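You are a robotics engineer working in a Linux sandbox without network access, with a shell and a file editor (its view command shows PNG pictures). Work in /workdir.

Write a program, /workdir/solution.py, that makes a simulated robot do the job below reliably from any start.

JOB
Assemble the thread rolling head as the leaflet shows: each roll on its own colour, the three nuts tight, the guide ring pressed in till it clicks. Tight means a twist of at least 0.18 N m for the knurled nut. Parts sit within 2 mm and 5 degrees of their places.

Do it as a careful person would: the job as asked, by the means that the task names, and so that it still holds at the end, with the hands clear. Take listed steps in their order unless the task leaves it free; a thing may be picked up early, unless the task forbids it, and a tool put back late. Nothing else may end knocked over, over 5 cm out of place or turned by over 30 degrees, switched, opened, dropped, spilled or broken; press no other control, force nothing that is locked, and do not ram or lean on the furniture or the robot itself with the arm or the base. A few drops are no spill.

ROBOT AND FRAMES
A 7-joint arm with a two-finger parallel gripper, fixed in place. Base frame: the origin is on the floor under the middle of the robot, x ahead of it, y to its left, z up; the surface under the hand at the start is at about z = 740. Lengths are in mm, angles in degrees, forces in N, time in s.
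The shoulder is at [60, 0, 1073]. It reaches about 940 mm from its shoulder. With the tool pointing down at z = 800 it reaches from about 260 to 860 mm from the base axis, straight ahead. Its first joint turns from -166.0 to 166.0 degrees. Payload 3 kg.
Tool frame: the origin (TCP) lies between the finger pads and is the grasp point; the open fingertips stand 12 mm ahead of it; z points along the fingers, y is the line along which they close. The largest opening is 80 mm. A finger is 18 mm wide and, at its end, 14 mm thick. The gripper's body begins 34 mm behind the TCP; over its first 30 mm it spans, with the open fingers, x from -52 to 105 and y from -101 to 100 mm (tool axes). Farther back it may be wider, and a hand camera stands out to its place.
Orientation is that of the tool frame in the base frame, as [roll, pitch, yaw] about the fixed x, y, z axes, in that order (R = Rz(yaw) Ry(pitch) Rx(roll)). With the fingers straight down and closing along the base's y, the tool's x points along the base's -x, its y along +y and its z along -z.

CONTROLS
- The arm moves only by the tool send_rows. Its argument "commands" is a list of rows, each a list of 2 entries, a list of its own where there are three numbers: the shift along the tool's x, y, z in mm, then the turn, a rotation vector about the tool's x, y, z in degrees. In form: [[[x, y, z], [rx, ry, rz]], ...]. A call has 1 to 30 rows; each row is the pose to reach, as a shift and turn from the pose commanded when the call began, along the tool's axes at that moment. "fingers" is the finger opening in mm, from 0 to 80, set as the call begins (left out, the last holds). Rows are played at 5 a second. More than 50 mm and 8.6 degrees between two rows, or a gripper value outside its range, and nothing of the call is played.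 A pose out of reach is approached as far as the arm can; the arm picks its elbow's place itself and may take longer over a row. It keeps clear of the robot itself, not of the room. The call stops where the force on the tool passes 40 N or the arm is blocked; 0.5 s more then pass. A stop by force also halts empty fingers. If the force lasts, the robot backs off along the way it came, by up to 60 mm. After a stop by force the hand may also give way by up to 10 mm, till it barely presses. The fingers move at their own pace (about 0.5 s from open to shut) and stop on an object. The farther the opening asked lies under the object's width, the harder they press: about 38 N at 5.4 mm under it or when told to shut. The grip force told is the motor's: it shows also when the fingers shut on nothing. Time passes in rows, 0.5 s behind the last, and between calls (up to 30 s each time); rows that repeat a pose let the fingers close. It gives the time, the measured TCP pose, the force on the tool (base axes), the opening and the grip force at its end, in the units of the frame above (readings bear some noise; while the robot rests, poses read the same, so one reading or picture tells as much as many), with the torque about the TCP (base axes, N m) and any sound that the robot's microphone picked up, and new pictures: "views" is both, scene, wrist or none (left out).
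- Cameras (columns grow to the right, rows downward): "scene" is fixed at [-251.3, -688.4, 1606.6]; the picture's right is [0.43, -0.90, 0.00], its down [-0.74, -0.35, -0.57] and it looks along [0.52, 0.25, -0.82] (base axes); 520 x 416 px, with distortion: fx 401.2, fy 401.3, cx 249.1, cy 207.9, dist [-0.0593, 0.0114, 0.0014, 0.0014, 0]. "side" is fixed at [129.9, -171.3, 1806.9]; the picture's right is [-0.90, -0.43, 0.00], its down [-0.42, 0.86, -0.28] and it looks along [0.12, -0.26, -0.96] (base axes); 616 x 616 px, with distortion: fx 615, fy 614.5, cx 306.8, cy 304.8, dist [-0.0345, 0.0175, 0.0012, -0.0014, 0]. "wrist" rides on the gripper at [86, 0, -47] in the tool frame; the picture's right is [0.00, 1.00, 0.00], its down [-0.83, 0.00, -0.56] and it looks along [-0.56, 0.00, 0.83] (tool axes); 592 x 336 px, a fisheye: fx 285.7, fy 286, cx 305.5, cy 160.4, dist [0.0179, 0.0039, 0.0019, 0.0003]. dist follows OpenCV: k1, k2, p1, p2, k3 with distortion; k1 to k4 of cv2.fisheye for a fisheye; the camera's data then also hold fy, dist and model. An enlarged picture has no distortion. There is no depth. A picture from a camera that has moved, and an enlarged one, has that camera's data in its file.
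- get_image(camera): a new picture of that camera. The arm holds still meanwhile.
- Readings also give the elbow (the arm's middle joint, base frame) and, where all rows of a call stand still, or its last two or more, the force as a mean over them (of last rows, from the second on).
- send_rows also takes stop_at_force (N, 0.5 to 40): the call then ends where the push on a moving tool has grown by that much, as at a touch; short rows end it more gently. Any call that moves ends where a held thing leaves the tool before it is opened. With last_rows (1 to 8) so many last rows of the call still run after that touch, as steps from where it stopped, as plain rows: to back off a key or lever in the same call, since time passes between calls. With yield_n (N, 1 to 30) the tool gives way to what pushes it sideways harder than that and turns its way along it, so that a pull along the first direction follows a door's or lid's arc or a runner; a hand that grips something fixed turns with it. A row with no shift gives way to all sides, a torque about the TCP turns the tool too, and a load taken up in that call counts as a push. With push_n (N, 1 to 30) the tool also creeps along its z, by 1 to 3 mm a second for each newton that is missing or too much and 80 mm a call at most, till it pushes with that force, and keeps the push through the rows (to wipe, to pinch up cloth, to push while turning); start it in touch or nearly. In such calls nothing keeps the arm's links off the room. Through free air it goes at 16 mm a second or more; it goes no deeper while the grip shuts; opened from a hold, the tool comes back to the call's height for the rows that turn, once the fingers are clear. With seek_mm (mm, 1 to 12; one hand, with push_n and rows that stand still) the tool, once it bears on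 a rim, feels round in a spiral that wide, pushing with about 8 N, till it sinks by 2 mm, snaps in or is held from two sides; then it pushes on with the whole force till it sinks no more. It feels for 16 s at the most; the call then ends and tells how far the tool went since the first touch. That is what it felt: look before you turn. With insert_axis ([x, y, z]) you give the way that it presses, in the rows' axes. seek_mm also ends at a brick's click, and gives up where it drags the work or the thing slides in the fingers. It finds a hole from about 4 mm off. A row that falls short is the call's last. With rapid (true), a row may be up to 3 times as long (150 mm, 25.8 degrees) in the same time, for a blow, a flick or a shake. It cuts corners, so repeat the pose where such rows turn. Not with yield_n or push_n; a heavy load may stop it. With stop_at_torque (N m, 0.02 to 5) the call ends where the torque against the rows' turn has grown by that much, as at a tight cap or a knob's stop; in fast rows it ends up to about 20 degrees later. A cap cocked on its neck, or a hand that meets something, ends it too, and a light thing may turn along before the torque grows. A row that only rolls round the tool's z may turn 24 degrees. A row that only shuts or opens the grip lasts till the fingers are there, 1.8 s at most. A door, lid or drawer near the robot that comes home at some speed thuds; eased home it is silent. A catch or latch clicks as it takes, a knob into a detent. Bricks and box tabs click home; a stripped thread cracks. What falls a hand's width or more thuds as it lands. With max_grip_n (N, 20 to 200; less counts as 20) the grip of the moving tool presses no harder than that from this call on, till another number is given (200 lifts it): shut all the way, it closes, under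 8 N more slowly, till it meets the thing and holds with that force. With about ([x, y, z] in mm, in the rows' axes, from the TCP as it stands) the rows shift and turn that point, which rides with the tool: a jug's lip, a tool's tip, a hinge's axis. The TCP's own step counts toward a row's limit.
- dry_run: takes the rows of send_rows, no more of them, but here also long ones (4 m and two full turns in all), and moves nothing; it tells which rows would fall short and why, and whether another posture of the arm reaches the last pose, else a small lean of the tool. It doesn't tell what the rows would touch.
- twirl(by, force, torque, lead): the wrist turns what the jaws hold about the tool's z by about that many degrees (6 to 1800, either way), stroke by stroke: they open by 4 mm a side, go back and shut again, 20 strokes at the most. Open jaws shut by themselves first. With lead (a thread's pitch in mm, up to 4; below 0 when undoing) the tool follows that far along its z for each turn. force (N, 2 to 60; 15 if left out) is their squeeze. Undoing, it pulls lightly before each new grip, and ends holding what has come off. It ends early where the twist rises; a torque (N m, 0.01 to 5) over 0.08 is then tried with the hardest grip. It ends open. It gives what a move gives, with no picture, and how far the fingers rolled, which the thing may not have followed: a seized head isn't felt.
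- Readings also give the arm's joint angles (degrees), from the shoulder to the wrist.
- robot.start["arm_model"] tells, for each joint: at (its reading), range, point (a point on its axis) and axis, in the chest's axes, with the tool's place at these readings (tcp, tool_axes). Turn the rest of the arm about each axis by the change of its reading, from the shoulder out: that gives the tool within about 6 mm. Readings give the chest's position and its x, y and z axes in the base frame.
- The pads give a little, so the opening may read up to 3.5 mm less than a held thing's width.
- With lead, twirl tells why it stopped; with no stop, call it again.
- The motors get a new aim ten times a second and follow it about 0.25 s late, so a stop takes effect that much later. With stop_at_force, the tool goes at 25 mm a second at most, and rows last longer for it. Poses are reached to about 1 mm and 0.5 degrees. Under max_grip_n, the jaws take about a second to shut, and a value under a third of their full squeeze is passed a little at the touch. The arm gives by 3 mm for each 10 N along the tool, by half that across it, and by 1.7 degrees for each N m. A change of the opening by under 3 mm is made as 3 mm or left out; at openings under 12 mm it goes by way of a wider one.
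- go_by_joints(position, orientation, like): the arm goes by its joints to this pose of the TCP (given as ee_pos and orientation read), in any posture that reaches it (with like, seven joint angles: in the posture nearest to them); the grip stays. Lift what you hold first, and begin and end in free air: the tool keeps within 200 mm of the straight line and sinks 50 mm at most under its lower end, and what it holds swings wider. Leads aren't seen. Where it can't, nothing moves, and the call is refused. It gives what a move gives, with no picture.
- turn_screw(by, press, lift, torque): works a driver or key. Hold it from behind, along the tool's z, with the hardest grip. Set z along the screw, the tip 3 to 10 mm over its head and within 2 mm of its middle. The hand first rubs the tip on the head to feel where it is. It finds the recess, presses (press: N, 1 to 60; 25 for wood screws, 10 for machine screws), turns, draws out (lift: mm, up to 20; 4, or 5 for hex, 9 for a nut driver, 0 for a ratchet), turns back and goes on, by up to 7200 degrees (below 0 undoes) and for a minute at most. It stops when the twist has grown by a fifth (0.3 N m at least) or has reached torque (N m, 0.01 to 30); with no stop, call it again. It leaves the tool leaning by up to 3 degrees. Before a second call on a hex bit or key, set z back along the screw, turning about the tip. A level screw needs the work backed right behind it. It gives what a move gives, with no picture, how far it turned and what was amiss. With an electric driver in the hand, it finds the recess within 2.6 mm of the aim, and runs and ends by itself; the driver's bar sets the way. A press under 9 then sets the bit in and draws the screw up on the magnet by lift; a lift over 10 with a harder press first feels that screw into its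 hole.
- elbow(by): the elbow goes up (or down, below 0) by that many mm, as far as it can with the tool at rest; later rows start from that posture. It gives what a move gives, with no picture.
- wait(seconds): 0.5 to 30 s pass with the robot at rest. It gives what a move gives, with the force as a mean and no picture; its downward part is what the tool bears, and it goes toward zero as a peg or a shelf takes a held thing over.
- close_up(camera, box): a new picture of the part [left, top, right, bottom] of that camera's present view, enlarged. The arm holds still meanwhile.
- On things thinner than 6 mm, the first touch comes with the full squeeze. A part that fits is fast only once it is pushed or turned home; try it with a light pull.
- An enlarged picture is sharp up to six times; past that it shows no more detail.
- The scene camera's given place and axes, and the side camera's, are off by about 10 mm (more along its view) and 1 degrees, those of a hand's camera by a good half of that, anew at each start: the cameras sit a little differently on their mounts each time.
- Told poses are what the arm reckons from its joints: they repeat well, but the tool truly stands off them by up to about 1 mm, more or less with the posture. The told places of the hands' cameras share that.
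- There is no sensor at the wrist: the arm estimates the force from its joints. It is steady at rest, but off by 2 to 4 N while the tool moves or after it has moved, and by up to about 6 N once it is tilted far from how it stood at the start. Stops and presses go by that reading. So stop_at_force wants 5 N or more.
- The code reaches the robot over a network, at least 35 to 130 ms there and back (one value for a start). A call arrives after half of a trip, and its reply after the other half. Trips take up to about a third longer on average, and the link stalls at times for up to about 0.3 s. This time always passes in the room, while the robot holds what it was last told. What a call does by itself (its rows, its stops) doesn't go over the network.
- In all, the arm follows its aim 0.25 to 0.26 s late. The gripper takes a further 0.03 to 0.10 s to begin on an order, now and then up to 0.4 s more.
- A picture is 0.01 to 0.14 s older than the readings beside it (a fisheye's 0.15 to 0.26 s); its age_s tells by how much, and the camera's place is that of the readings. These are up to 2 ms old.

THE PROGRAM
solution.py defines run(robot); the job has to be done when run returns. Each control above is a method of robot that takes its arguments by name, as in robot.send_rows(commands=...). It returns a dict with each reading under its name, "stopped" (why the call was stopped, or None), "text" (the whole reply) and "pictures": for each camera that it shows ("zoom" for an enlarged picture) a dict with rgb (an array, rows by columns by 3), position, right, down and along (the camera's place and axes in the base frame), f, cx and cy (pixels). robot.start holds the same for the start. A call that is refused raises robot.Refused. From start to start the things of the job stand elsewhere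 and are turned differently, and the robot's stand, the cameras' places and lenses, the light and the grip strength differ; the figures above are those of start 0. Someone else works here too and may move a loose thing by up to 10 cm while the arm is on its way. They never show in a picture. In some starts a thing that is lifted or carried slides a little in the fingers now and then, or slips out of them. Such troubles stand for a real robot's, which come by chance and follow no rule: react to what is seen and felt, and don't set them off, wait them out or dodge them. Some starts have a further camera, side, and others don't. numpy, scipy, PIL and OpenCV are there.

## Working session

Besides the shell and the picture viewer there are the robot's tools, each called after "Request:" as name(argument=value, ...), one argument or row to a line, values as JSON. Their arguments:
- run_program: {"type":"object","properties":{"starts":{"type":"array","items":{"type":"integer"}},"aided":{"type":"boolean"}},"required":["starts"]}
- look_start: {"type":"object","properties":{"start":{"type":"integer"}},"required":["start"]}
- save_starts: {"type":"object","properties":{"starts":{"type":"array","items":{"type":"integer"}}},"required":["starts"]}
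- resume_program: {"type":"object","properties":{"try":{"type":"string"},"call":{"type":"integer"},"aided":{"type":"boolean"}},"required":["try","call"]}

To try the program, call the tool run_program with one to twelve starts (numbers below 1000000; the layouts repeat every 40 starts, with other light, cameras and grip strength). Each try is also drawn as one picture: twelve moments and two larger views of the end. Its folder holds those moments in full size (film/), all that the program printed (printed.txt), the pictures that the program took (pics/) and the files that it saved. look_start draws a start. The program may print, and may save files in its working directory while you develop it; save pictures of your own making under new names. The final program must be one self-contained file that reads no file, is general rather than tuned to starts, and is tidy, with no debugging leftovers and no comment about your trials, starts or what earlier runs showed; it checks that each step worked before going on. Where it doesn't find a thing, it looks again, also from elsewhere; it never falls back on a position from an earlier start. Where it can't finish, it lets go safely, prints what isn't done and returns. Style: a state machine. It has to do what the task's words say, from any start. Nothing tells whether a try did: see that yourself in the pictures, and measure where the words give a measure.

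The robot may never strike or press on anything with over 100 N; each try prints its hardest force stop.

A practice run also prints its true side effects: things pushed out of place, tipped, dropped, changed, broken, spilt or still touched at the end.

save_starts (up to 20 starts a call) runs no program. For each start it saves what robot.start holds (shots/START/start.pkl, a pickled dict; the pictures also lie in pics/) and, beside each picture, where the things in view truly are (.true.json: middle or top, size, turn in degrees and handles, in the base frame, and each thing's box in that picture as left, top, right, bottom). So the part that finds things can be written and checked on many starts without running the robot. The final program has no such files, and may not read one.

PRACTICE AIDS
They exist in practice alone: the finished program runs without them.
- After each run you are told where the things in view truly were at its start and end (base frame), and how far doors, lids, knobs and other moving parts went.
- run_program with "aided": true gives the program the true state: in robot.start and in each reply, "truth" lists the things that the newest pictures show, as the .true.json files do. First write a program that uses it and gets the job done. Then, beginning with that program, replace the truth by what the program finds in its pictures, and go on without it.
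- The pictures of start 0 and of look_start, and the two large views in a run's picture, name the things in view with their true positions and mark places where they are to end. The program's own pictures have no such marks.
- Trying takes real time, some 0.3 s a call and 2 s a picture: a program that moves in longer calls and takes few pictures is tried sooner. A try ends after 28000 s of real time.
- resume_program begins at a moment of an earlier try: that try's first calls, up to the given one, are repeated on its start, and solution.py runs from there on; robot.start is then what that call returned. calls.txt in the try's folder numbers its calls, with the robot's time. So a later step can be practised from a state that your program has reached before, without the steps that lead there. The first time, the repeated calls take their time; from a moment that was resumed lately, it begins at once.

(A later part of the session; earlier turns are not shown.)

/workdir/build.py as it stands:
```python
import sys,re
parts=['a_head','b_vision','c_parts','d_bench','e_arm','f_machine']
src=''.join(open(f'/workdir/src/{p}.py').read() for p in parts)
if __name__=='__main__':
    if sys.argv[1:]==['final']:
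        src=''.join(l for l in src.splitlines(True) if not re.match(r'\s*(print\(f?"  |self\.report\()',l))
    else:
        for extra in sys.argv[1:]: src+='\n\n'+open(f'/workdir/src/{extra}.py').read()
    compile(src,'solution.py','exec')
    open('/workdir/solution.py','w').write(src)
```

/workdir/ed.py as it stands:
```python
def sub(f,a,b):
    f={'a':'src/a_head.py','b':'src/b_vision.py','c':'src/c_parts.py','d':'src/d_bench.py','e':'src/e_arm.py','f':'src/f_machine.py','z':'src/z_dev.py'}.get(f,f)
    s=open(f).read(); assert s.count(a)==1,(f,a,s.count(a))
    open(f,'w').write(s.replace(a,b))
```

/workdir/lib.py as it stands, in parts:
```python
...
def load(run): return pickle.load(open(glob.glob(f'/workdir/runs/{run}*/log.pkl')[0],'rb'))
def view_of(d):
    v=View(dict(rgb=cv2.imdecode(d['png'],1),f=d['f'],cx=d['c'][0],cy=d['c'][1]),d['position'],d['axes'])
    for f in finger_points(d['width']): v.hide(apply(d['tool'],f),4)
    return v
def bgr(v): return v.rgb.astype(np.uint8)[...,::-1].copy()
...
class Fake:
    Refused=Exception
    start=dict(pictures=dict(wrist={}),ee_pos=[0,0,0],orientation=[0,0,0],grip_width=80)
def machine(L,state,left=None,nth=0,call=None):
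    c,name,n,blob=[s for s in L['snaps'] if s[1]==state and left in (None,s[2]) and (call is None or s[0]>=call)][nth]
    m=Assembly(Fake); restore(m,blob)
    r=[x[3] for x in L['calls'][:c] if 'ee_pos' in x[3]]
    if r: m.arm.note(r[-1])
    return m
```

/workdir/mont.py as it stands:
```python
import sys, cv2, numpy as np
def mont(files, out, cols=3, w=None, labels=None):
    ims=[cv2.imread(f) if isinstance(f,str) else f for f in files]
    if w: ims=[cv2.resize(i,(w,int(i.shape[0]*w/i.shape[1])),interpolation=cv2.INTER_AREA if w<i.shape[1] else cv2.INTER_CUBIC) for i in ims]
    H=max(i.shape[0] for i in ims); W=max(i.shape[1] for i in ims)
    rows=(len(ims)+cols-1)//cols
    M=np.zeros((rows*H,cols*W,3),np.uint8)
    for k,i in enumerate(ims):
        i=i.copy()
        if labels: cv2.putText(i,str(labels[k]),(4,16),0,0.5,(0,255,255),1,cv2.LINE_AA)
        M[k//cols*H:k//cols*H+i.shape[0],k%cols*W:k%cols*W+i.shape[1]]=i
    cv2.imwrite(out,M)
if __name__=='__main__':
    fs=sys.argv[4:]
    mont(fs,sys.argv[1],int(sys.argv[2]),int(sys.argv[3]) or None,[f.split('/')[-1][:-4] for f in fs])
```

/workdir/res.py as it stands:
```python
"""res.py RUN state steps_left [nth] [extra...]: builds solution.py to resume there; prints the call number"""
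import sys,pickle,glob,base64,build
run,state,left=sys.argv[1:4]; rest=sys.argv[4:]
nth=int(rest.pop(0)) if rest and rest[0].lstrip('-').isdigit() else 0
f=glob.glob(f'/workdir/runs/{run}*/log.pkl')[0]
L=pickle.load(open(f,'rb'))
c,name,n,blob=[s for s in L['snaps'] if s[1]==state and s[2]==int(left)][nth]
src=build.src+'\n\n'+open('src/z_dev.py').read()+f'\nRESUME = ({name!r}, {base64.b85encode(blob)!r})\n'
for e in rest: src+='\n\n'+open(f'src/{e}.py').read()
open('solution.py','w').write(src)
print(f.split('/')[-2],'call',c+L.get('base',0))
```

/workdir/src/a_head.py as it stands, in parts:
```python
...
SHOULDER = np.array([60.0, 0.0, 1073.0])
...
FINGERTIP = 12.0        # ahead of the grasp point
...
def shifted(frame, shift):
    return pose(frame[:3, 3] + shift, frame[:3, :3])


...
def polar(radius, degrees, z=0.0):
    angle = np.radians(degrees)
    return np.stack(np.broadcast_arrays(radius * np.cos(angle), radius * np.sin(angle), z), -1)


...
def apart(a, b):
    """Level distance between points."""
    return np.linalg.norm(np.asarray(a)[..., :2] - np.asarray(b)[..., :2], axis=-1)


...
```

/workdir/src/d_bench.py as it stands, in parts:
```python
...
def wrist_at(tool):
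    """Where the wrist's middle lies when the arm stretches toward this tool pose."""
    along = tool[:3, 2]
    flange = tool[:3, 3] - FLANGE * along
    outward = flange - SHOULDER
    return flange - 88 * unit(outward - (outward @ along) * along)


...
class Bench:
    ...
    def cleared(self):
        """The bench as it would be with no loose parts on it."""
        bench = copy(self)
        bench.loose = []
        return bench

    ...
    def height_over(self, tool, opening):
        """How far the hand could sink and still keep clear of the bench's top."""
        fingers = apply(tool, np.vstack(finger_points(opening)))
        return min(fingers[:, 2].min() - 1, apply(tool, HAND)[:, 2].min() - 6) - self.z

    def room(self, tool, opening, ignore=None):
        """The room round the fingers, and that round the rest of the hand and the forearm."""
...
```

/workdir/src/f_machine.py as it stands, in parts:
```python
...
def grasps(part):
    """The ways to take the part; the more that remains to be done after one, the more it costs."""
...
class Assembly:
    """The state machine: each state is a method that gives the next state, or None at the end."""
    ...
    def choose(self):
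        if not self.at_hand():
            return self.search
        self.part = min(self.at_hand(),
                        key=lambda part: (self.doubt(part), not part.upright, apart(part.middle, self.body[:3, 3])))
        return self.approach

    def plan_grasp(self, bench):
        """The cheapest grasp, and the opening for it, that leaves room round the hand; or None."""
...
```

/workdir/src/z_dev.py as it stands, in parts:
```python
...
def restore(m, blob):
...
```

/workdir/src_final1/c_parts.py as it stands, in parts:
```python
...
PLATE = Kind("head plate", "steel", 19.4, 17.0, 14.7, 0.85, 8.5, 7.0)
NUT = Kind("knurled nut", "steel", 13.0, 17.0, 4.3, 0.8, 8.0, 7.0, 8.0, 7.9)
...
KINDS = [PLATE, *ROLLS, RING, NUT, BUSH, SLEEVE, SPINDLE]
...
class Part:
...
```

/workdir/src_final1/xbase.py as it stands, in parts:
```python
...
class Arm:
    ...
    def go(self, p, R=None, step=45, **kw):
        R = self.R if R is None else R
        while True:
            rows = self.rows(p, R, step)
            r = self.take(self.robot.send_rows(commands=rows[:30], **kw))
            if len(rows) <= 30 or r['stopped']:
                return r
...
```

Request:
resume_program(
  try="037_start38",
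  call=22,
  aided=true,
)

```text
start 38: the program ran to its end; ended at 152 s after 61 calls; force stops 0; side effects: none; picture: runs/041_start38/film.png
truly, at the start (base frame, mm): roll spindle middle [397.0, 377.0, 763.0], turned -3.0 degrees; bronze bush middle [180.0, 456.0, 753.0], turned 36.0 degrees; red thread roll middle [377.0, 140.0, 753.0], turned 14.0 degrees; spacer sleeve middle [531.0, -19.0, 753.0], turned 65.0 degrees; roll spindle middle [438.0, 418.0, 763.0], turned 71.0 degrees; bronze bush middle [390.0, 218.0, 753.0], turned -17.0 degrees; yellow thread roll middle [252.0, 243.0, 753.0], turned 14.0 degrees; spacer sleeve middle [554.0, 94.0, 753.0], turned 82.0 degrees; roll spindle middle [116.0, 510.0, 763.0], turned 13.0 degrees; bronze bush middle [427.0, 193.0, 753.0], turned 148.0 degrees; blue thread roll middle [309.0, 309.0, 753.0], turned -6.0 degrees; spacer sleeve middle [667.0, -65.0, 753.0], turned 62.0 degrees; head plate middle [660.0, 138.0, 748.0], turned -14.0 degrees; knurled nut middle [856.0, 338.0, 748.0], turned -120.0 degrees; knurled nut middle [768.0, 253.0, 748.0], turned -37.0 degrees; knurled nut middle [638.0, 283.0, 748.0], turned 160.0 degrees
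truly, at the end (base frame, mm): roll spindle middle [397.0, 377.0, 763.0], turned -3.0 degrees; bronze bush middle [173.0, 441.0, 753.0], turned 35.0 degrees; red thread roll middle [372.0, 141.0, 753.0], turned 14.0 degrees; spacer sleeve middle [531.0, -19.0, 753.0], turned 65.0 degrees; roll spindle middle [439.0, 418.0, 763.0], turned 72.0 degrees; bronze bush middle [390.0, 218.0, 753.0], turned -17.0 degrees; yellow thread roll middle [252.0, 243.0, 753.0], turned 14.0 degrees; spacer sleeve middle [554.0, 94.0, 753.0], turned 82.0 degrees; roll spindle middle [116.0, 510.0, 763.0], turned 13.0 degrees; bronze bush middle [427.0, 193.0, 753.0], turned 148.0 degrees; blue thread roll middle [309.0, 309.0, 753.0], turned -6.0 degrees; spacer sleeve middle [666.0, -64.0, 753.0], turned 63.0 degrees; head plate middle [652.0, 137.0, 748.0], turned -14.0 degrees; knurled nut middle [856.0, 338.0, 748.0], turned -120.0 degrees; knurled nut middle [768.0, 253.0, 748.0], turned -37.0 degrees; knurled nut middle [638.0, 283.0, 748.0], turned 160.0 degrees
END steps left 2
```

```bash
cd /workdir; cut -c1-150 runs/041_start38/dev.txt | head -90
```

```text
choose c0 t39 roll spindle
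make_room c0 t39 bronze bush
  hook [126.6 -15.6 -16.3] -24.0
  near 0.81 [ 1.2 -0.1] 0
  tug None [ -5.7 -15.9  -0.7] [180.9 455.3 753.2]
  near 0.82 [-4.6 -6.4] 0
TUGGED bronze bush [173.3 440.9 753.2] 0
choose c10 t60 bronze bush
make_room c10 t60 red thread roll
  hook [110.3 -25.7 -19.7] -24.0
  near 0.84 [0.4 0.5] 0
  tug stopped in row 5: the force on the tool changed by as much as was asked; the commanded pose now lies on the row's line, as far along as the tool
  near 0.83 [ 5.2 -0.9] 0
TUGGED red thread roll [371.4 140.4 753.2] 0
choose c20 t79 red thread roll
make_room c20 t79 spacer sleeve
  hook [178.8 -20.5  15.1] -25.0
  near 0.85 [-0.1  0.2] 0
  tug None [-9.6 11.2  0.6] [666.4 -65.6 753.7]
  near 0.84 [ 4.  -4.4] 0
TUGGED spacer sleeve [665.3 -65.  753.7] 0
choose c30 t97 spacer sleeve
make_room c30 t97 head plate
  hook [126.6 -15.6 -16.3] -15.0
  near 0.78 [ 0.3 -0.2] 0
  tug stopped in row 5: the force on the tool changed by as much as was asked; the commanded pose now lies on the row's line, as far along as the tool
  near 0.78 [4.4 0.9] 0
TUGGED head plate [649.4 128.1 748.7] 0
choose c39 t114 head plate
make_room c39 t114 guide ring
  hook [ 40.  -20.3 -17.3] -18.2
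  near 0.79 [0.2 0.1] 0
  tug None [ 1.4 21.3 -1.9] [744.4  54.4 750.3]
  near 0.78 [-0.2 -0.6] 0
TUGGED guide ring [744.9  64.3 750.3] 0
choose c49 t133 guide ring
make_room c49 t133 roll spindle
  hook [ 73.7 -28.2 -17.2] -45.0
  near 0.60 [ 0.3 -0.4] 0
  tug None [-9.2  4.   1.7] [438.1 416.5 763.7]
  near 0.64 [ 4.5 -2. ] 0
TUGGED roll spindle [438.2 416.6 763.7] 0
choose c59 t152 roll spindle
END steps left 2
```

```bash
cd /workdir; python3 build.py z_dev
```

```text
(no output)
```

Request:
run_program(
  starts=[78,25,34],
  aided=true,
)

```text
start 78: the program ran to its end; ended at 1219 s after 542 calls; force stops 0; side effects: none; picture: runs/042_start78/film.png
truly, at the start (base frame, mm): roll spindle middle [397.0, 377.0, 763.0], turned -3.0 degrees; bronze bush middle [180.0, 456.0, 753.0], turned 36.0 degrees; red thread roll middle [377.0, 140.0, 753.0], turned 14.0 degrees; spacer sleeve middle [531.0, -19.0, 753.0], turned 65.0 degrees; roll spindle middle [438.0, 418.0, 763.0], turned 71.0 degrees; bronze bush middle [390.0, 218.0, 753.0], turned -17.0 degrees; yellow thread roll middle [252.0, 243.0, 753.0], turned 14.0 degrees; spacer sleeve middle [554.0, 94.0, 753.0], turned 82.0 degrees; roll spindle middle [116.0, 510.0, 763.0], turned 13.0 degrees; bronze bush middle [427.0, 193.0, 753.0], turned 148.0 degrees; blue thread roll middle [309.0, 309.0, 753.0], turned -6.0 degrees; spacer sleeve middle [667.0, -65.0, 753.0], turned 62.0 degrees; head plate middle [660.0, 138.0, 748.0], turned -14.0 degrees; knurled nut middle [856.0, 338.0, 748.0], turned -120.0 degrees; knurled nut middle [768.0, 253.0, 748.0], turned -37.0 degrees; knurled nut middle [638.0, 283.0, 748.0], turned 160.0 degrees
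truly, at the end (base frame, mm): roll spindle middle [465.0, 267.0, 819.0], turned 92.0 degrees; bronze bush middle [479.0, 322.0, 823.0], turned -19.0 degrees; red thread roll middle [464.0, 267.0, 823.0], turned 55.0 degrees; spacer sleeve middle [525.0, 327.0, 823.0], turned 90.0 degrees; roll spindle middle [520.0, 281.0, 819.0], turned 156.0 degrees; bronze bush middle [520.0, 281.0, 823.0], turned -23.0 degrees; yellow thread roll middle [479.0, 322.0, 823.0], turned 7.0 degrees; spacer sleeve middle [501.0, 240.0, 823.0], turned 157.0 degrees; roll spindle middle [480.0, 322.0, 820.0], turned -32.0 degrees; bronze bush middle [464.0, 267.0, 823.0], turned -143.0 degrees; blue thread roll middle [520.0, 282.0, 823.0], turned 0.0 degrees; spacer sleeve middle [438.0, 303.0, 823.0], turned 32.0 degrees; head plate middle [494.0, 296.0, 845.0], turned -45.0 degrees; knurled nut middle [832.0, 309.0, 748.0], turned 8.0 degrees; knurled nut middle [525.0, 327.0, 852.0], turned -69.0 degrees; knurled nut middle [501.0, 240.0, 852.0], turned 12.0 degrees
END steps left 2

start 25: the program ran to its end; ended at 932 s after 487 calls; force stops 0; side effects: none; picture: runs/042_start25/film.png
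truly, at the start (base frame, mm): roll spindle middle [454.0, 231.0, 763.0], turned -157.0 degrees; bronze bush middle [634.0, -278.0, 753.0], turned -122.0 degrees; red thread roll middle [433.0, 111.0, 753.0], turned -156.0 degrees; spacer sleeve middle [372.0, -496.0, 753.0], turned -177.0 degrees; roll spindle middle [641.0, -32.0, 763.0], turned -39.0 degrees; bronze bush middle [624.0, -113.0, 753.0], turned -46.0 degrees; yellow thread roll middle [626.0, 205.0, 753.0], turned -125.0 degrees; spacer sleeve middle [507.0, -387.0, 753.0], turned -12.0 degrees; roll spindle middle [281.0, -83.0, 763.0], turned 133.0 degrees; bronze bush middle [326.0, -124.0, 753.0], turned -14.0 degrees; blue thread roll middle [447.0, -11.0, 753.0], turned -30.0 degrees; spacer sleeve middle [525.0, -468.0, 753.0], turned 126.0 degrees; head plate middle [331.0, -362.0, 748.0], turned 75.0 degrees; knurled nut middle [453.0, -421.0, 748.0], turned 15.0 degrees; knurled nut middle [671.0, -538.0, 748.0], turned 168.0 degrees; knurled nut middle [597.0, -439.0, 748.0], turned 109.0 degrees
truly, at the end (base frame, mm): roll spindle middle [516.0, -161.0, 820.0], turned 153.0 degrees; bronze bush middle [516.0, -219.0, 823.0], turned -127.0 degrees; red thread roll middle [467.0, -190.0, 823.0], turned 127.0 degrees; spacer sleeve middle [474.0, -145.0, 823.0], turned -15.0 degrees; roll spindle middle [467.0, -190.0, 819.0], turned -58.0 degrees; bronze bush middle [467.0, -190.0, 823.0], turned 30.0 degrees; yellow thread roll middle [517.0, -161.0, 823.0], turned -115.0 degrees; spacer sleeve middle [474.0, -235.0, 823.0], turned 69.0 degrees; roll spindle middle [516.0, -219.0, 820.0], turned 105.0 degrees; bronze bush middle [517.0, -161.0, 823.0], turned -32.0 degrees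; blue thread roll middle [516.0, -219.0, 823.0], turned -47.0 degrees; spacer sleeve middle [552.0, -190.0, 823.0], turned 150.0 degrees; head plate middle [495.0, -197.0, 845.0], turned 150.0 degrees; knurled nut middle [474.0, -235.0, 852.0], turned 22.0 degrees; knurled nut middle [474.0, -145.0, 852.0], turned 131.0 degrees; knurled nut middle [552.0, -190.0, 852.0], turned 101.0 degrees
END steps left 0

start 34: the program ran to its end; ended at 952 s after 489 calls; force stops 0; side effects: none; picture: runs/042_start34/film.png
truly, at the start (base frame, mm): roll spindle middle [509.0, 579.0, 763.0], turned -37.0 degrees; bronze bush middle [677.0, 222.0, 753.0], turned 129.0 degrees; red thread roll middle [355.0, 727.0, 753.0], turned -135.0 degrees; spacer sleeve middle [739.0, 316.0, 753.0], turned 143.0 degrees; roll spindle middle [223.0, 413.0, 763.0], turned 98.0 degrees; bronze bush middle [257.0, 575.0, 753.0], turned 102.0 degrees; yellow thread roll middle [376.0, 407.0, 753.0], turned -26.0 degrees; spacer sleeve middle [884.0, 120.0, 753.0], turned -7.0 degrees; roll spindle middle [306.0, 440.0, 763.0], turned 113.0 degrees; bronze bush middle [499.0, 490.0, 753.0], turned -116.0 degrees; blue thread roll middle [350.0, 313.0, 753.0], turned 89.0 degrees; spacer sleeve middle [642.0, 270.0, 753.0], turned 174.0 degrees; head plate middle [649.0, 62.0, 748.0], turned -137.0 degrees; knurled nut middle [520.0, 216.0, 748.0], turned 174.0 degrees; knurled nut middle [810.0, -27.0, 748.0], turned -78.0 degrees; knurled nut middle [858.0, 218.0, 748.0], turned 160.0 degrees
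truly, at the end (base frame, mm): roll spindle middle [535.0, 338.0, 819.0], turned -52.0 degrees; bronze bush middle [591.0, 352.0, 823.0], turned 180.0 degrees; red thread roll middle [535.0, 338.0, 823.0], turned -142.0 degrees; spacer sleeve middle [595.0, 398.0, 823.0], turned 143.0 degrees; roll spindle middle [550.0, 393.0, 819.0], turned 68.0 degrees; bronze bush middle [551.0, 393.0, 823.0], turned 53.0 degrees; yellow thread roll middle [550.0, 392.0, 823.0], turned -7.0 degrees; spacer sleeve middle [508.0, 375.0, 823.0], turned 151.0 degrees; roll spindle middle [591.0, 352.0, 820.0], turned -159.0 degrees; bronze bush middle [535.0, 338.0, 823.0], turned 24.0 degrees; blue thread roll middle [591.0, 352.0, 823.0], turned 69.0 degrees; spacer sleeve middle [572.0, 311.0, 823.0], turned 127.0 degrees; head plate middle [562.0, 353.0, 845.0], turned -165.0 degrees; knurled nut middle [572.0, 310.0, 852.0], turned 157.0 degrees; knurled nut middle [508.0, 374.0, 852.0], turned -87.0 degrees; knurled nut middle [595.0, 397.0, 852.0], turned 130.0 degrees
END steps left 0
```

```bash
cd /workdir; for s in 78 25 34; do echo "== $s"; grep -E "^  !|tug|hook|make_room|: " runs/042_start$s/dev.txt | grep -v stroke | cut -c1-170 | head -30; done
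```

```text
== 78
  ! 226 insert [437.3, 302.7, 832.4] 15.1 stopped in row 2: it sank and bears again, or is held from two sides; the commanded pose is now the measured one None
  seek left -0.0 [-0.3, 2.3, -0.9] stopped in row 2: it sank and bears again, or is held from two sides; the commanded pose is now the measured one
make_room c396 t769 knurled nut
  hook [ 97.3  16.6 -31.4] -0.5
  tug None [ -7.7 -11.7   0. ] [856.1 337.7 749. ]
make_room c405 t802 knurled nut
  hook [ 93.6  18.2 -28. ] -5.8
  tug None [ -7.6 -11.9   0.8] [848.6 325.5 749. ]
make_room c414 t834 knurled nut
  hook [ 93.4  17.7 -27.8] -6.2
  tug None [ -7.2 -12.3  -0. ] [848.5 324.7 749. ]
grip: the fingers met something
make_room c437 t896 knurled nut
  hook [ 92.3  17.3 -25. ] -10.7
  tug None [ -7.7 -12.1   0.5] [842.3 313.2 749. ]
grip: the fingers met something
grip: the fingers do not hold the knurled nut
make_room c477 t1005 knurled nut
  hook [ 92.2  14.  -31.1] -11.4
  tug None [-10.   -9.3   0.3] [860.6 311.8 751.9]
make_room c487 t1038 knurled nut
  hook [ 92.3  14.  -29.5] -14.1
  tug None [ -9.2 -11.    0.7] [851.8 311.5 751.9]
make_room c496 t1066 knurled nut
  hook [ 92.1  17.4 -26. ] -19.1
  tug None [ -7.8 -11.7  -2.3] [839.  302.2 751.9]
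make_room c505 t1094 knurled nut
  hook [ 91.2  19.9 -24.8] -20.5
  tug None [ -7.4 -12.3  -1.9] [837.8 302.1 751.9]
make_room c514 t1121 knurled nut
== 25
  ! 213 insert [472.7, -144.2, 831.3] 15.0 stopped in row 2: it sank and bears again, or is held from two sides; the commanded pose is now the measured one None
  seek left 0.0 [3.4, -0.3, 0.2] stopped in row 2: it sank and bears again, or is held from two sides; the commanded pose is now the measured one
  ! 483 press [500.4, -190.1, 876.4] 16.1 None snap
== 34
  ! 40 carry [307.3, 440.9, 852.0] 0.0 stopped in row 4: the held thing left the tool; the commanded pose is now the measured one None
carry: stopped in row 4: the held thing left the tool; the commanded pose is now the measured one
  ! 64 insert [590.1, 351.5, 837.5] 13.3 stopped in row 2: it sank and bears again, or is held from two sides; the commanded pose is now the measured one None
  seek left 0.8 [0.9, 0.1, 0.3] stopped in row 2: it sank and bears again, or is held from two sides; the commanded pose is now the measured one
  ! 78 insert [550.8, 393.2, 836.7] 13.1 stopped in row 2: it sank and bears again, or is held from two sides; the commanded pose is now the measured one None
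  seek left -0.1 [-1.6, 0.5, 0.7] stopped in row 2: it sank and bears again, or is held from two sides; the commanded pose is now the measured one
  ! 485 press [560.1, 361.6, 876.4] 16.2 None snap
```

```bash
cd /workdir; awk '/make_room c414/{p=1} p' runs/042_start78/dev.txt | cut -c1-110 | head -34; cat > t78.py <<'E'
from lib import *
L=load('042_start78')
for i,(st,name,kw,r) in enumerate(L['calls']):
    if 414<=i<=476 and st=='grip': print(i+1,kw.get('fingers'),len(kw.get('commands',[])),r['ee_pos'],r['force'],r['grip_width'],(r['stopped'] or '')[:25])
vs=[v for v in L['views'] if v['call']>=414 and v['state'] in('approach','draw_near')][:8]
ims=[]
for v in vs:
    im=cv2.resize(bgr(view_of(v)),(400,400)); cv2.putText(im,f"{v['call']} {v['state']}",(4,16),0,0.5,(0,255,255)); ims.append(im)
cv2.imwrite('x.png',np.vstack([np.hstack(ims[i:i+4]) for i in range(0,len(ims),4)]))
for n in range(12):
    try: m=machine(L,'grip',2,n)
    except IndexError: break
    g=m.grasp; t=g.tool
    print('grip',m.part.middle,g.heading,g.lean,g.bank,m.opening,'tool',t[:3,3],'over',round(m.bench.height_over(t,m.opening),1),np.round(m.bench.room(t,m.opening,m.part),1),round(np.linalg.norm(wrist_at(t)-SHOULDER)))
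E
python3 t78.py
```

```text
make_room c414 t834 knurled nut
  hook [ 93.4  17.7 -27.8] -6.2
  near 0.73 [-0. -0.] 0
  tug None [ -7.2 -12.3  -0. ] [848.5 324.7 749. ]
  near 0.72 [-3.6 -5.7] 0
  grasp 90 22 -18 31.0
  near 0.70 [ 0.1 -0.1] 0
grip: the fingers met something
recover c427 t877 knurled nut
search c428 t879 knurled nut
  locate (0.69, [842.0, 313.0, 749.0], 0)
choose c437 t896 knurled nut
make_room c437 t896 knurled nut
  hook [ 92.3  17.3 -25. ] -10.7
  near 0.73 [ 0.2 -0.3] 0
  tug None [ -7.7 -12.1   0.5] [842.3 313.2 749. ]
  near 0.74 [ 0.2 -0.8] 0
  grasp 90 22 -18 31.0
  near 0.71 [ 0.5 -0.4] 0
grip: the fingers met something
recover c451 t949 knurled nut
search c452 t951 knurled nut
  locate (0.68, [839.0, 306.0, 749.0], 0)
choose c462 t972 knurled nut
  grasp 90 22 -18 31.0
  near 0.70 [ 0.2 -0. ] 0
grip: the fingers do not hold the knurled nut
recover c468 t989 knurled nut
search c470 t993 knurled nut
  locate (0.77, [860.0, 312.0, 752.0], 54)
choose c477 t1005 knurled nut
make_room c477 t1005 knurled nut
  hook [ 92.2  14.  -31.1] -11.4
  near 0.69 [0.8 0.1] 54
426 None 2 [841.1, 313.1, 781.7] [1.0, 0.3, -0.8] 30.7 
427 None 5 [841.7, 312.8, 775.9] [-0.5, 0.7, 0.3] 30.7 stopped in row 5: the for
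450 None 2 [839.2, 305.9, 781.9] [1.3, 0.5, -0.4] 31.0 
451 None 5 [840.4, 305.2, 776.1] [-0.7, 0.3, 2.3] 31.2 stopped in row 5: the for
466 None 2 [839.1, 306.4, 781.7] [1.1, 0.2, -0.4] 30.7 
467 None 5 [840.0, 305.8, 763.9] [0.5, 1.1, -0.3] 30.7 
468 0.0 1 [841.9, 305.2, 771.4] [0.2, -0.1, 9.4] 10.8 
grip [840.89 313.03 748.98] 90 22 -18 31.0 tool [840.89 313.03 763.98] over 0.1 [41.4 15.3] 712
grip [839.08 305.99 748.98] 90 22 -18 31.0 tool [839.08 305.99 763.98] over 0.1 [45.7 20.7] 708
grip [839.46 305.89 748.98] 90 22 -18 31.0 tool [839.46 305.89 763.98] over 0.1 [46.  20.9] 708
```

View /workdir/x.png

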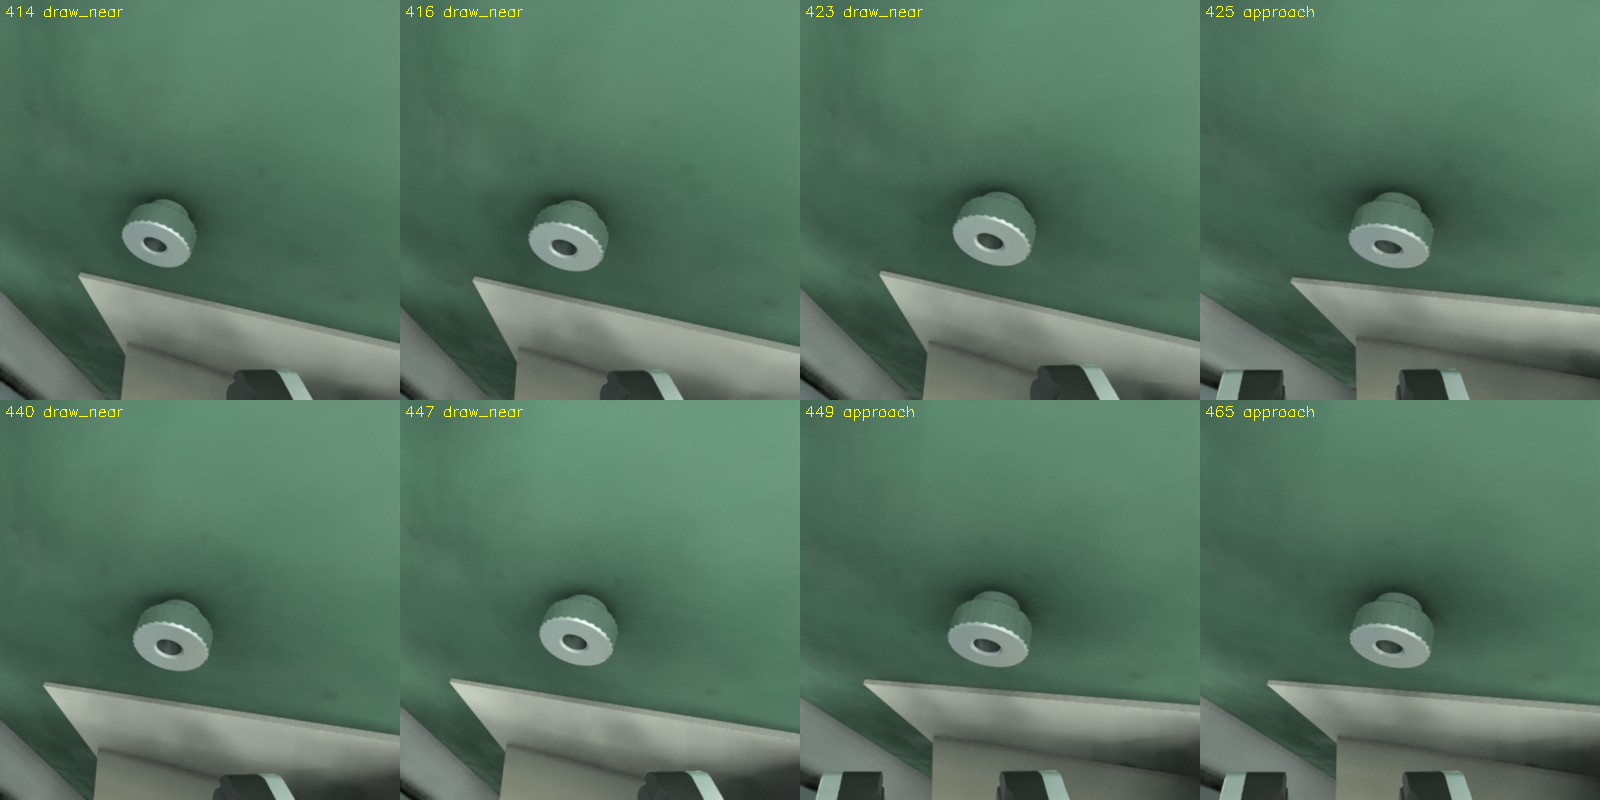

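```bash
cd /workdir; python3 - <<'E'
from ed import sub
sub('f','''        if not self.part.lying:
            return self.part.kind.width
''','''        if not self.part.lying:
            cos, sin, _ = polar(1, abs(self.bank))
            return (self.part.kind.width + 2 * FINGERTIP * sin) / cos
''')
sub('f','''    for bank in (0, 6, -6, 12, -12, 18, -18)[:3 if part.kind is PLATE else None]:
''','''    for bank in (0, 6, -6, 12, -12, 18, -18):
        if not part.lying and part.kind.grip_depth - polar(part.kind.radius, abs(bank))[1] < LEAST_BITE:
            break
''')
sub('f','''HOOK_DEPTH = 2.0 ''','''LEAST_BITE = 4.5        # how far the higher finger of a banked hand has to reach below a part's top
HOOK_DEPTH = 2.0 ''')
E
cat > t38f.py <<'E'
from lib import *
L=load('037'); m=machine(L,'choose')
part=min((p for p in m.bench.loose if p.kind is NUT),key=lambda p:apart(p.middle,np.array([856,338,0])))
b=m.bench.cleared()
for d in range(25,70,5):
    m.part=Part(NUT,shifted(part.frame,polar(d,237))); p=m.plan_grasp(b)
    print(d,p and (p[0].heading,p[0].lean,p[0].bank,round(p[1],1)))
for k in KINDS: print(k.name,max(g.bank for g in grasps(Part(k,part.frame))))
E
python3 t38f.py
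# which grasps did all logged layouts use, and do they still have one?
cat > t_all.py <<'E'
from lib import *
seen=set()
for f in sorted(glob.glob('runs/0[1-4]*/log.pkl'),reverse=True):
    s=int(f.split('start')[1].split('/')[0])%40
    if s in seen: continue
    L=pickle.load(open(f,'rb')); sn=[x for x in L['snaps'] if x[1]=='choose' and x[2]==17]
    if not sn: continue
    m=Assembly(Fake)
    try: restore(m,sn[0][3])
    except Exception: continue
    seen.add(s); b=m.bench.cleared(); out=[]
    for p in m.bench.loose:
        m.part=p; pl=m.plan_grasp(b)
        if pl is None or pl[0].bank: out.append((p.kind.name.split()[-1],pl and (int(pl[0].heading),pl[0].lean,pl[0].bank,round(float(pl[1]),1))))
    if out: print(s,out,flush=True)
print(sorted(seen))
E
timeout 500 python3 t_all.py; python3 res.py 042_start78 make_room 2
```

```text
25 None
30 None
35 (np.int64(80), 22, -12, np.float64(47.7))
40 (np.int64(70), 26, -6, np.float64(44.7))
45 (np.int64(110), 0, -12, np.float64(47.7))
50 (np.int64(110), 0, -12, np.float64(47.7))
55 (np.int64(80), 22, -6, np.float64(44.7))
60 (np.int64(80), 10, -6, np.float64(44.7))
65 (np.int64(110), 0, -6, np.float64(44.7))
head plate 6
red thread roll 18
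blue thread roll 18
yellow thread roll 18
guide ring 12
knurled nut 12
bronze bush 18
spacer sleeve 18
roll spindle 18
38 [('nut', None)]
6 [('nut', (50, 26, -6, 44.7))]
[0, 1, 2, 3, 4, 5, 6, 7, 8, 9, 10, 11, 12, 13, 14, 15, 16, 17, 18, 19, 25, 34, 38]
042_start78 call 396
```

Request:
resume_program(
  try="042_start78",
  call=396,
  aided=true,
)

```text
start 78: the program ran to its end; ended at 1058 s after 135 calls; force stops 0; side effects: none; picture: runs/043_start78/film.png
truly, at the start (base frame, mm): roll spindle middle [397.0, 377.0, 763.0], turned -3.0 degrees; bronze bush middle [180.0, 456.0, 753.0], turned 36.0 degrees; red thread roll middle [377.0, 140.0, 753.0], turned 14.0 degrees; spacer sleeve middle [531.0, -19.0, 753.0], turned 65.0 degrees; roll spindle middle [438.0, 418.0, 763.0], turned 71.0 degrees; bronze bush middle [390.0, 218.0, 753.0], turned -17.0 degrees; yellow thread roll middle [252.0, 243.0, 753.0], turned 14.0 degrees; spacer sleeve middle [554.0, 94.0, 753.0], turned 82.0 degrees; roll spindle middle [116.0, 510.0, 763.0], turned 13.0 degrees; bronze bush middle [427.0, 193.0, 753.0], turned 148.0 degrees; blue thread roll middle [309.0, 309.0, 753.0], turned -6.0 degrees; spacer sleeve middle [667.0, -65.0, 753.0], turned 62.0 degrees; head plate middle [660.0, 138.0, 748.0], turned -14.0 degrees; knurled nut middle [856.0, 338.0, 748.0], turned -120.0 degrees; knurled nut middle [768.0, 253.0, 748.0], turned -37.0 degrees; knurled nut middle [638.0, 283.0, 748.0], turned 160.0 degrees
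truly, at the end (base frame, mm): roll spindle middle [465.0, 267.0, 819.0], turned 92.0 degrees; bronze bush middle [479.0, 322.0, 823.0], turned -19.0 degrees; red thread roll middle [464.0, 267.0, 823.0], turned 55.0 degrees; roll spindle middle [520.0, 281.0, 819.0], turned 156.0 degrees; bronze bush middle [520.0, 281.0, 823.0], turned -23.0 degrees; yellow thread roll middle [479.0, 322.0, 823.0], turned 7.0 degrees; spacer sleeve middle [501.0, 240.0, 823.0], turned 157.0 degrees; roll spindle middle [480.0, 322.0, 820.0], turned -32.0 degrees; bronze bush middle [464.0, 267.0, 823.0], turned -143.0 degrees; blue thread roll middle [520.0, 282.0, 823.0], turned 0.0 degrees; spacer sleeve middle [438.0, 303.0, 823.0], turned 32.0 degrees; head plate middle [494.0, 296.0, 845.0], turned -45.0 degrees; knurled nut middle [438.0, 303.0, 852.0], turned 128.0 degrees; knurled nut middle [525.0, 327.0, 852.0], turned -69.0 degrees; knurled nut middle [501.0, 240.0, 852.0], turned 12.0 degrees; flanged guide ring middle [488.0, 290.0, 854.0], turned -124.0 degrees
END steps left 0
```

```bash
cd /workdir; grep -v -E "stroke|near" runs/043_start78/dev.txt | cut -c1-120 | head -50
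```

```text
make_room c0 t770 knurled nut
  hook [ 97.3  16.6 -31.4] -0.5
  tug None [ -7.5 -11.9  -0.1] [856.2 337.5 749. ]
make_room c9 t800 knurled nut
  hook [ 94.1  17.8 -28.3] -5.3
  tug None [ -7.3 -12.3  -0.4] [849.4 326.7 749. ]
make_room c18 t828 knurled nut
  hook [ 92.5  17.8 -25.3] -10.1
  tug None [ -8.  -12.1  -0.5] [842.5 314.7 749. ]
  grasp 80 22 -12 47.68221294657129
relay c33 t875 knurled nut
  set down 22 [708. 229. 764.] 0
  convey 148 148
  grasp 20 0 0 42.0
  convey 538 279
  inhand 0.54 [-0.08 -0.32  0.  ] [0. 0. 0.] w 25.2
  left -0.4 [0.8, 0.2, 2.1] short 0
  check 0.55 [ 0.3  0.4 -0. ]
choose c110 t1020 guide ring
  grasp 20 0 0 52.0
  convey 348 348
  inhand 0.68 [ 0.13 -0.3  -0.  ] [0. 0. 0.] w 35.5
  left -0.3 [1.2, -1.9, 0.4] short 0
  press 0.8 [-4.2, -3.2, 14.3] False
  press 0.8 [-4.3, -1.5, 16.1] False
  press 0.8 [-5.7, -2.3, 20.8] False
  press 0.7 [-6.4, -2.8, 23.0] False
  ! 129 press [488.5, 289.9, 876.4] 15.8 None snap
  press -0.4 [-8.0, -6.4, 25.8] True
  check 0.73 [-0.1  0.1 -0.4]
finish c132 t1057 
The head is assembled.
END steps left 0
```

```bash
cd /workdir; python3 build.py final; cp solution.py final_2.py; rm -rf src_final2; cp -r src src_final2; diff final_1.py final_2.py | grep -E '^[<>]' | cut -c1-125; python3 -m pyflakes solution.py 2>&1 | head; awk 'length>120' solution.py | wc -l; grep -n -E "print\(|open\(|truth|pickle" solution.py
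```

```text
< from itertools import chain, islice
> from itertools import chain, islice, product
< from scipy.optimize import least_squares
> from scipy.optimize import differential_evolution, least_squares
> LONGEST_SPAN = 713.0    # from the shoulder to the wrist
<     if not 230 < span < 712:
>     if not 230 < span < LONGEST_SPAN - 1:
> def part_gap(points, part):
>     gap = cylinder_gap(points, part.middle, part.spread, part.top)
>     if part.kind is PLATE:
>         return np.minimum(gap, cylinder_gap(points, part.middle, PLATE_REACH, part.frame[2, 3] + PLATE_THICKNESS))
>     return gap
> 
> 
<     def with_only(self, *parts):
<         """The bench as it would be with no other loose parts on it."""
>     def cleared(self):
>         """The bench as it would be with no loose parts on it."""
<         bench.loose = list(parts)
>         bench.loose = []
<         for part in self.loose + self.fitted:
<             if part is not ignore:
<                 gaps.append(cylinder_gap(points, part.middle, part.spread, part.top))
<                 if part.kind is PLATE:
<                     gaps.append(cylinder_gap(points, part.middle, PLATE_REACH, part.frame[2, 3] + PLATE_THICKNESS))
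>         gaps += [part_gap(points, part) for part in self.loose + self.fitted if part is not ignore]
> LEAST_BITE = 4.5        # how far the higher finger of a banked hand has to reach below a part's top
> HOOK_DEPTH = 2.0        # how far a fingertip's corner dips into a part's bore, to draw the part nearer
<             return self.part.kind.width
>             cos, sin, _ = polar(1, abs(self.bank))
>             return (self.part.kind.width + 2 * FINGERTIP * sin) / cos
<     for bank in (0, 6, -6, 12, -12, 18, -18)[:3 if part.kind is PLATE else None]:
>     for bank in (0, 6, -6, 12, -12, 18, -18):
>         if not part.lying and part.kind.grip_depth - polar(part.kind.radius, abs(bank))[1] < LEAST_BITE:
>             break
> def hooking_pose(part, heading, lean, bank):
>     """The tool pose at which the lowest corner of the shut fingertips dips into the middle of the part's top."""
>     axes = hand_axes(azimuth(part.middle) + heading, lean, bank)
>     tips = np.vstack(finger_points(0)) @ axes.T
>     return pose(np.r_[part.middle[:2], part.top - HOOK_DEPTH] - tips[tips[:, 2].argmin()], axes)
> 
> 
>         self.hook = None        # the hand's heading, lean and bank for drawing it nearer instead
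<     def make_room(self):
<         """Turns to the loose part that is most in the way of the hand, to move it off."""
<         plan = self.plan_grasp(self.bench.with_only())
<         if plan is None:
>     def plan_hook(self, bench):
>         """The heading, lean and bank that leave the most room round the hand while it hooks the part."""
>         def shortfall(attitude):
>             tool = hooking_pose(self.part, *attitude)
>             fingers, hand = bench.room(tool, 0)
>             stretch = np.linalg.norm(wrist_at(tool) - SHOULDER)
>             return -min(LONGEST_SPAN - stretch, bench.height_over(tool, 0) + 1, fingers, hand - 1)
> 
>         best = min((differential_evolution(shortfall, [HEADINGS[[0, -1]], *tilts], maxiter=40, polish=False, seed=0)
>                     for tilts in product([(-40, -14), (14, 40)], repeat=2)), key=lambda result: result.fun)
>         if best.fun > 1:
<         grasp, opening = plan
<         self.part = min((part for part in self.bench.loose if part is not self.part),
<                         key=lambda part: min(self.bench.with_only(part).room(grasp.tool, opening)))
<         self.patience -= 4
>         return best.x
> 
>     def make_room(self):
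>         """Moves off the loose part that is most in the way, or draws near a part that no grasp would reach."""
>         cleared = self.bench.cleared()
>         plan = self.plan_grasp(cleared)
>         if plan:
>             tool, opening = plan[0].tool, plan[1]
>         else:
>             self.hook = self.plan_hook(cleared)
>             tool, opening = hooking_pose(self.part, *self.hook), 0
>         hand = apply(tool, np.vstack([HAND, *finger_points(opening)]))
>         gaps = {part: part_gap(hand, part).min() for part in self.bench.loose if part is not self.part}
>         self.patience -= 3
>         if not plan and min(gaps.values(), default=np.inf) > 20:
>             return self.draw_near
>         self.part = min(gaps, key=gaps.get)
<     def approach(self):
<         """Goes over the part and measures from close by where it is."""
<         bench, kind = self.bench, self.part.kind
<         plan = self.plan_grasp(bench)
<         if plan is None:
<             return self.make_room
<         grasp, self.opening = plan
<         part = grasp.part
<         self.travel(at_height(grasp.tool, part.top + FINGERTIP + 40), fingers=self.opening)
>     def draw_near(self):
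>         """Hooks the part with a corner of the shut fingertips and draws it a little way toward the hand."""
>         arm, kind = self.arm, self.part.kind
>         self.travel(shifted(hooking_pose(self.part, *self.hook), 45 * Z), fingers=80)
>         self.measure_part(self.part)
>         tool = hooking_pose(self.part, *self.hook)
>         tug = (kind.bore + 10) * unit(-tool[:3, 2] * [1, 1, 0])
>         arm.move(shifted(tool, 25 * Z), fingers=0)
>         arm.move(shifted(tool, 10 * Z))
>         arm.lower(12, 5, 1)
>         stopped = arm.play([shifted(arm.aim, share * tug) for share in np.linspace(0.2, 1, 5)], stop_at_force=12)
>         arm.move(shifted(arm.aim, 45 * Z))
>         arm.fingers(80)
>         self.measure_part(Part(kind, shifted(self.part.frame, tug / 2)))
>         return self.approach
> 
>     def measure_part(self, part):
>         """Looks from close by where the part is, given where it is thought to be."""
>         bench, kind = self.bench, part.kind
> 
>     def approach(self):
>         """Goes over the part and fits the grasp to where it is seen."""
>         plan = self.plan_grasp(self.bench)
>         if plan is None:
>             return self.make_room
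>         grasp, self.opening = plan
>         self.travel(at_height(grasp.tool, grasp.part.top + FINGERTIP + 40), fingers=self.opening)
>         self.measure_part(grasp.part)
<         return self.grip if min(bench.room(self.grasp.tool, self.opening, self.part)) > -0.5 else self.approach
>         return self.grip if min(self.bench.room(self.grasp.tool, self.opening, self.part)) > -0.5 else self.approach
<         for spot in bench.open_places(kind.extent, self.arm.tool[:3, 3]):
>         waiting = [] if kind is self.step.kind else self.at_hand()
>         for spot in sorted(bench.open_places(kind.extent, self.arm.tool[:3, 3]),
>                            key=lambda spot: any(apart(spot, part.middle) < 170 + kind.extent for part in waiting)):
python3.13: No module named pyflakes
0
1318:                print(f"{state.__name__}: {trouble}")
1323:            print("Not done; still to be fitted:", ", ".join(step.kind.name for step in self.steps))
1325:            print("The head is assembled.")
1841:            print(f"check: the {step.kind.name} is not in its place")
1852:            print(f"check: the {step.kind.name} stands {height:.0f} mm too high")
```

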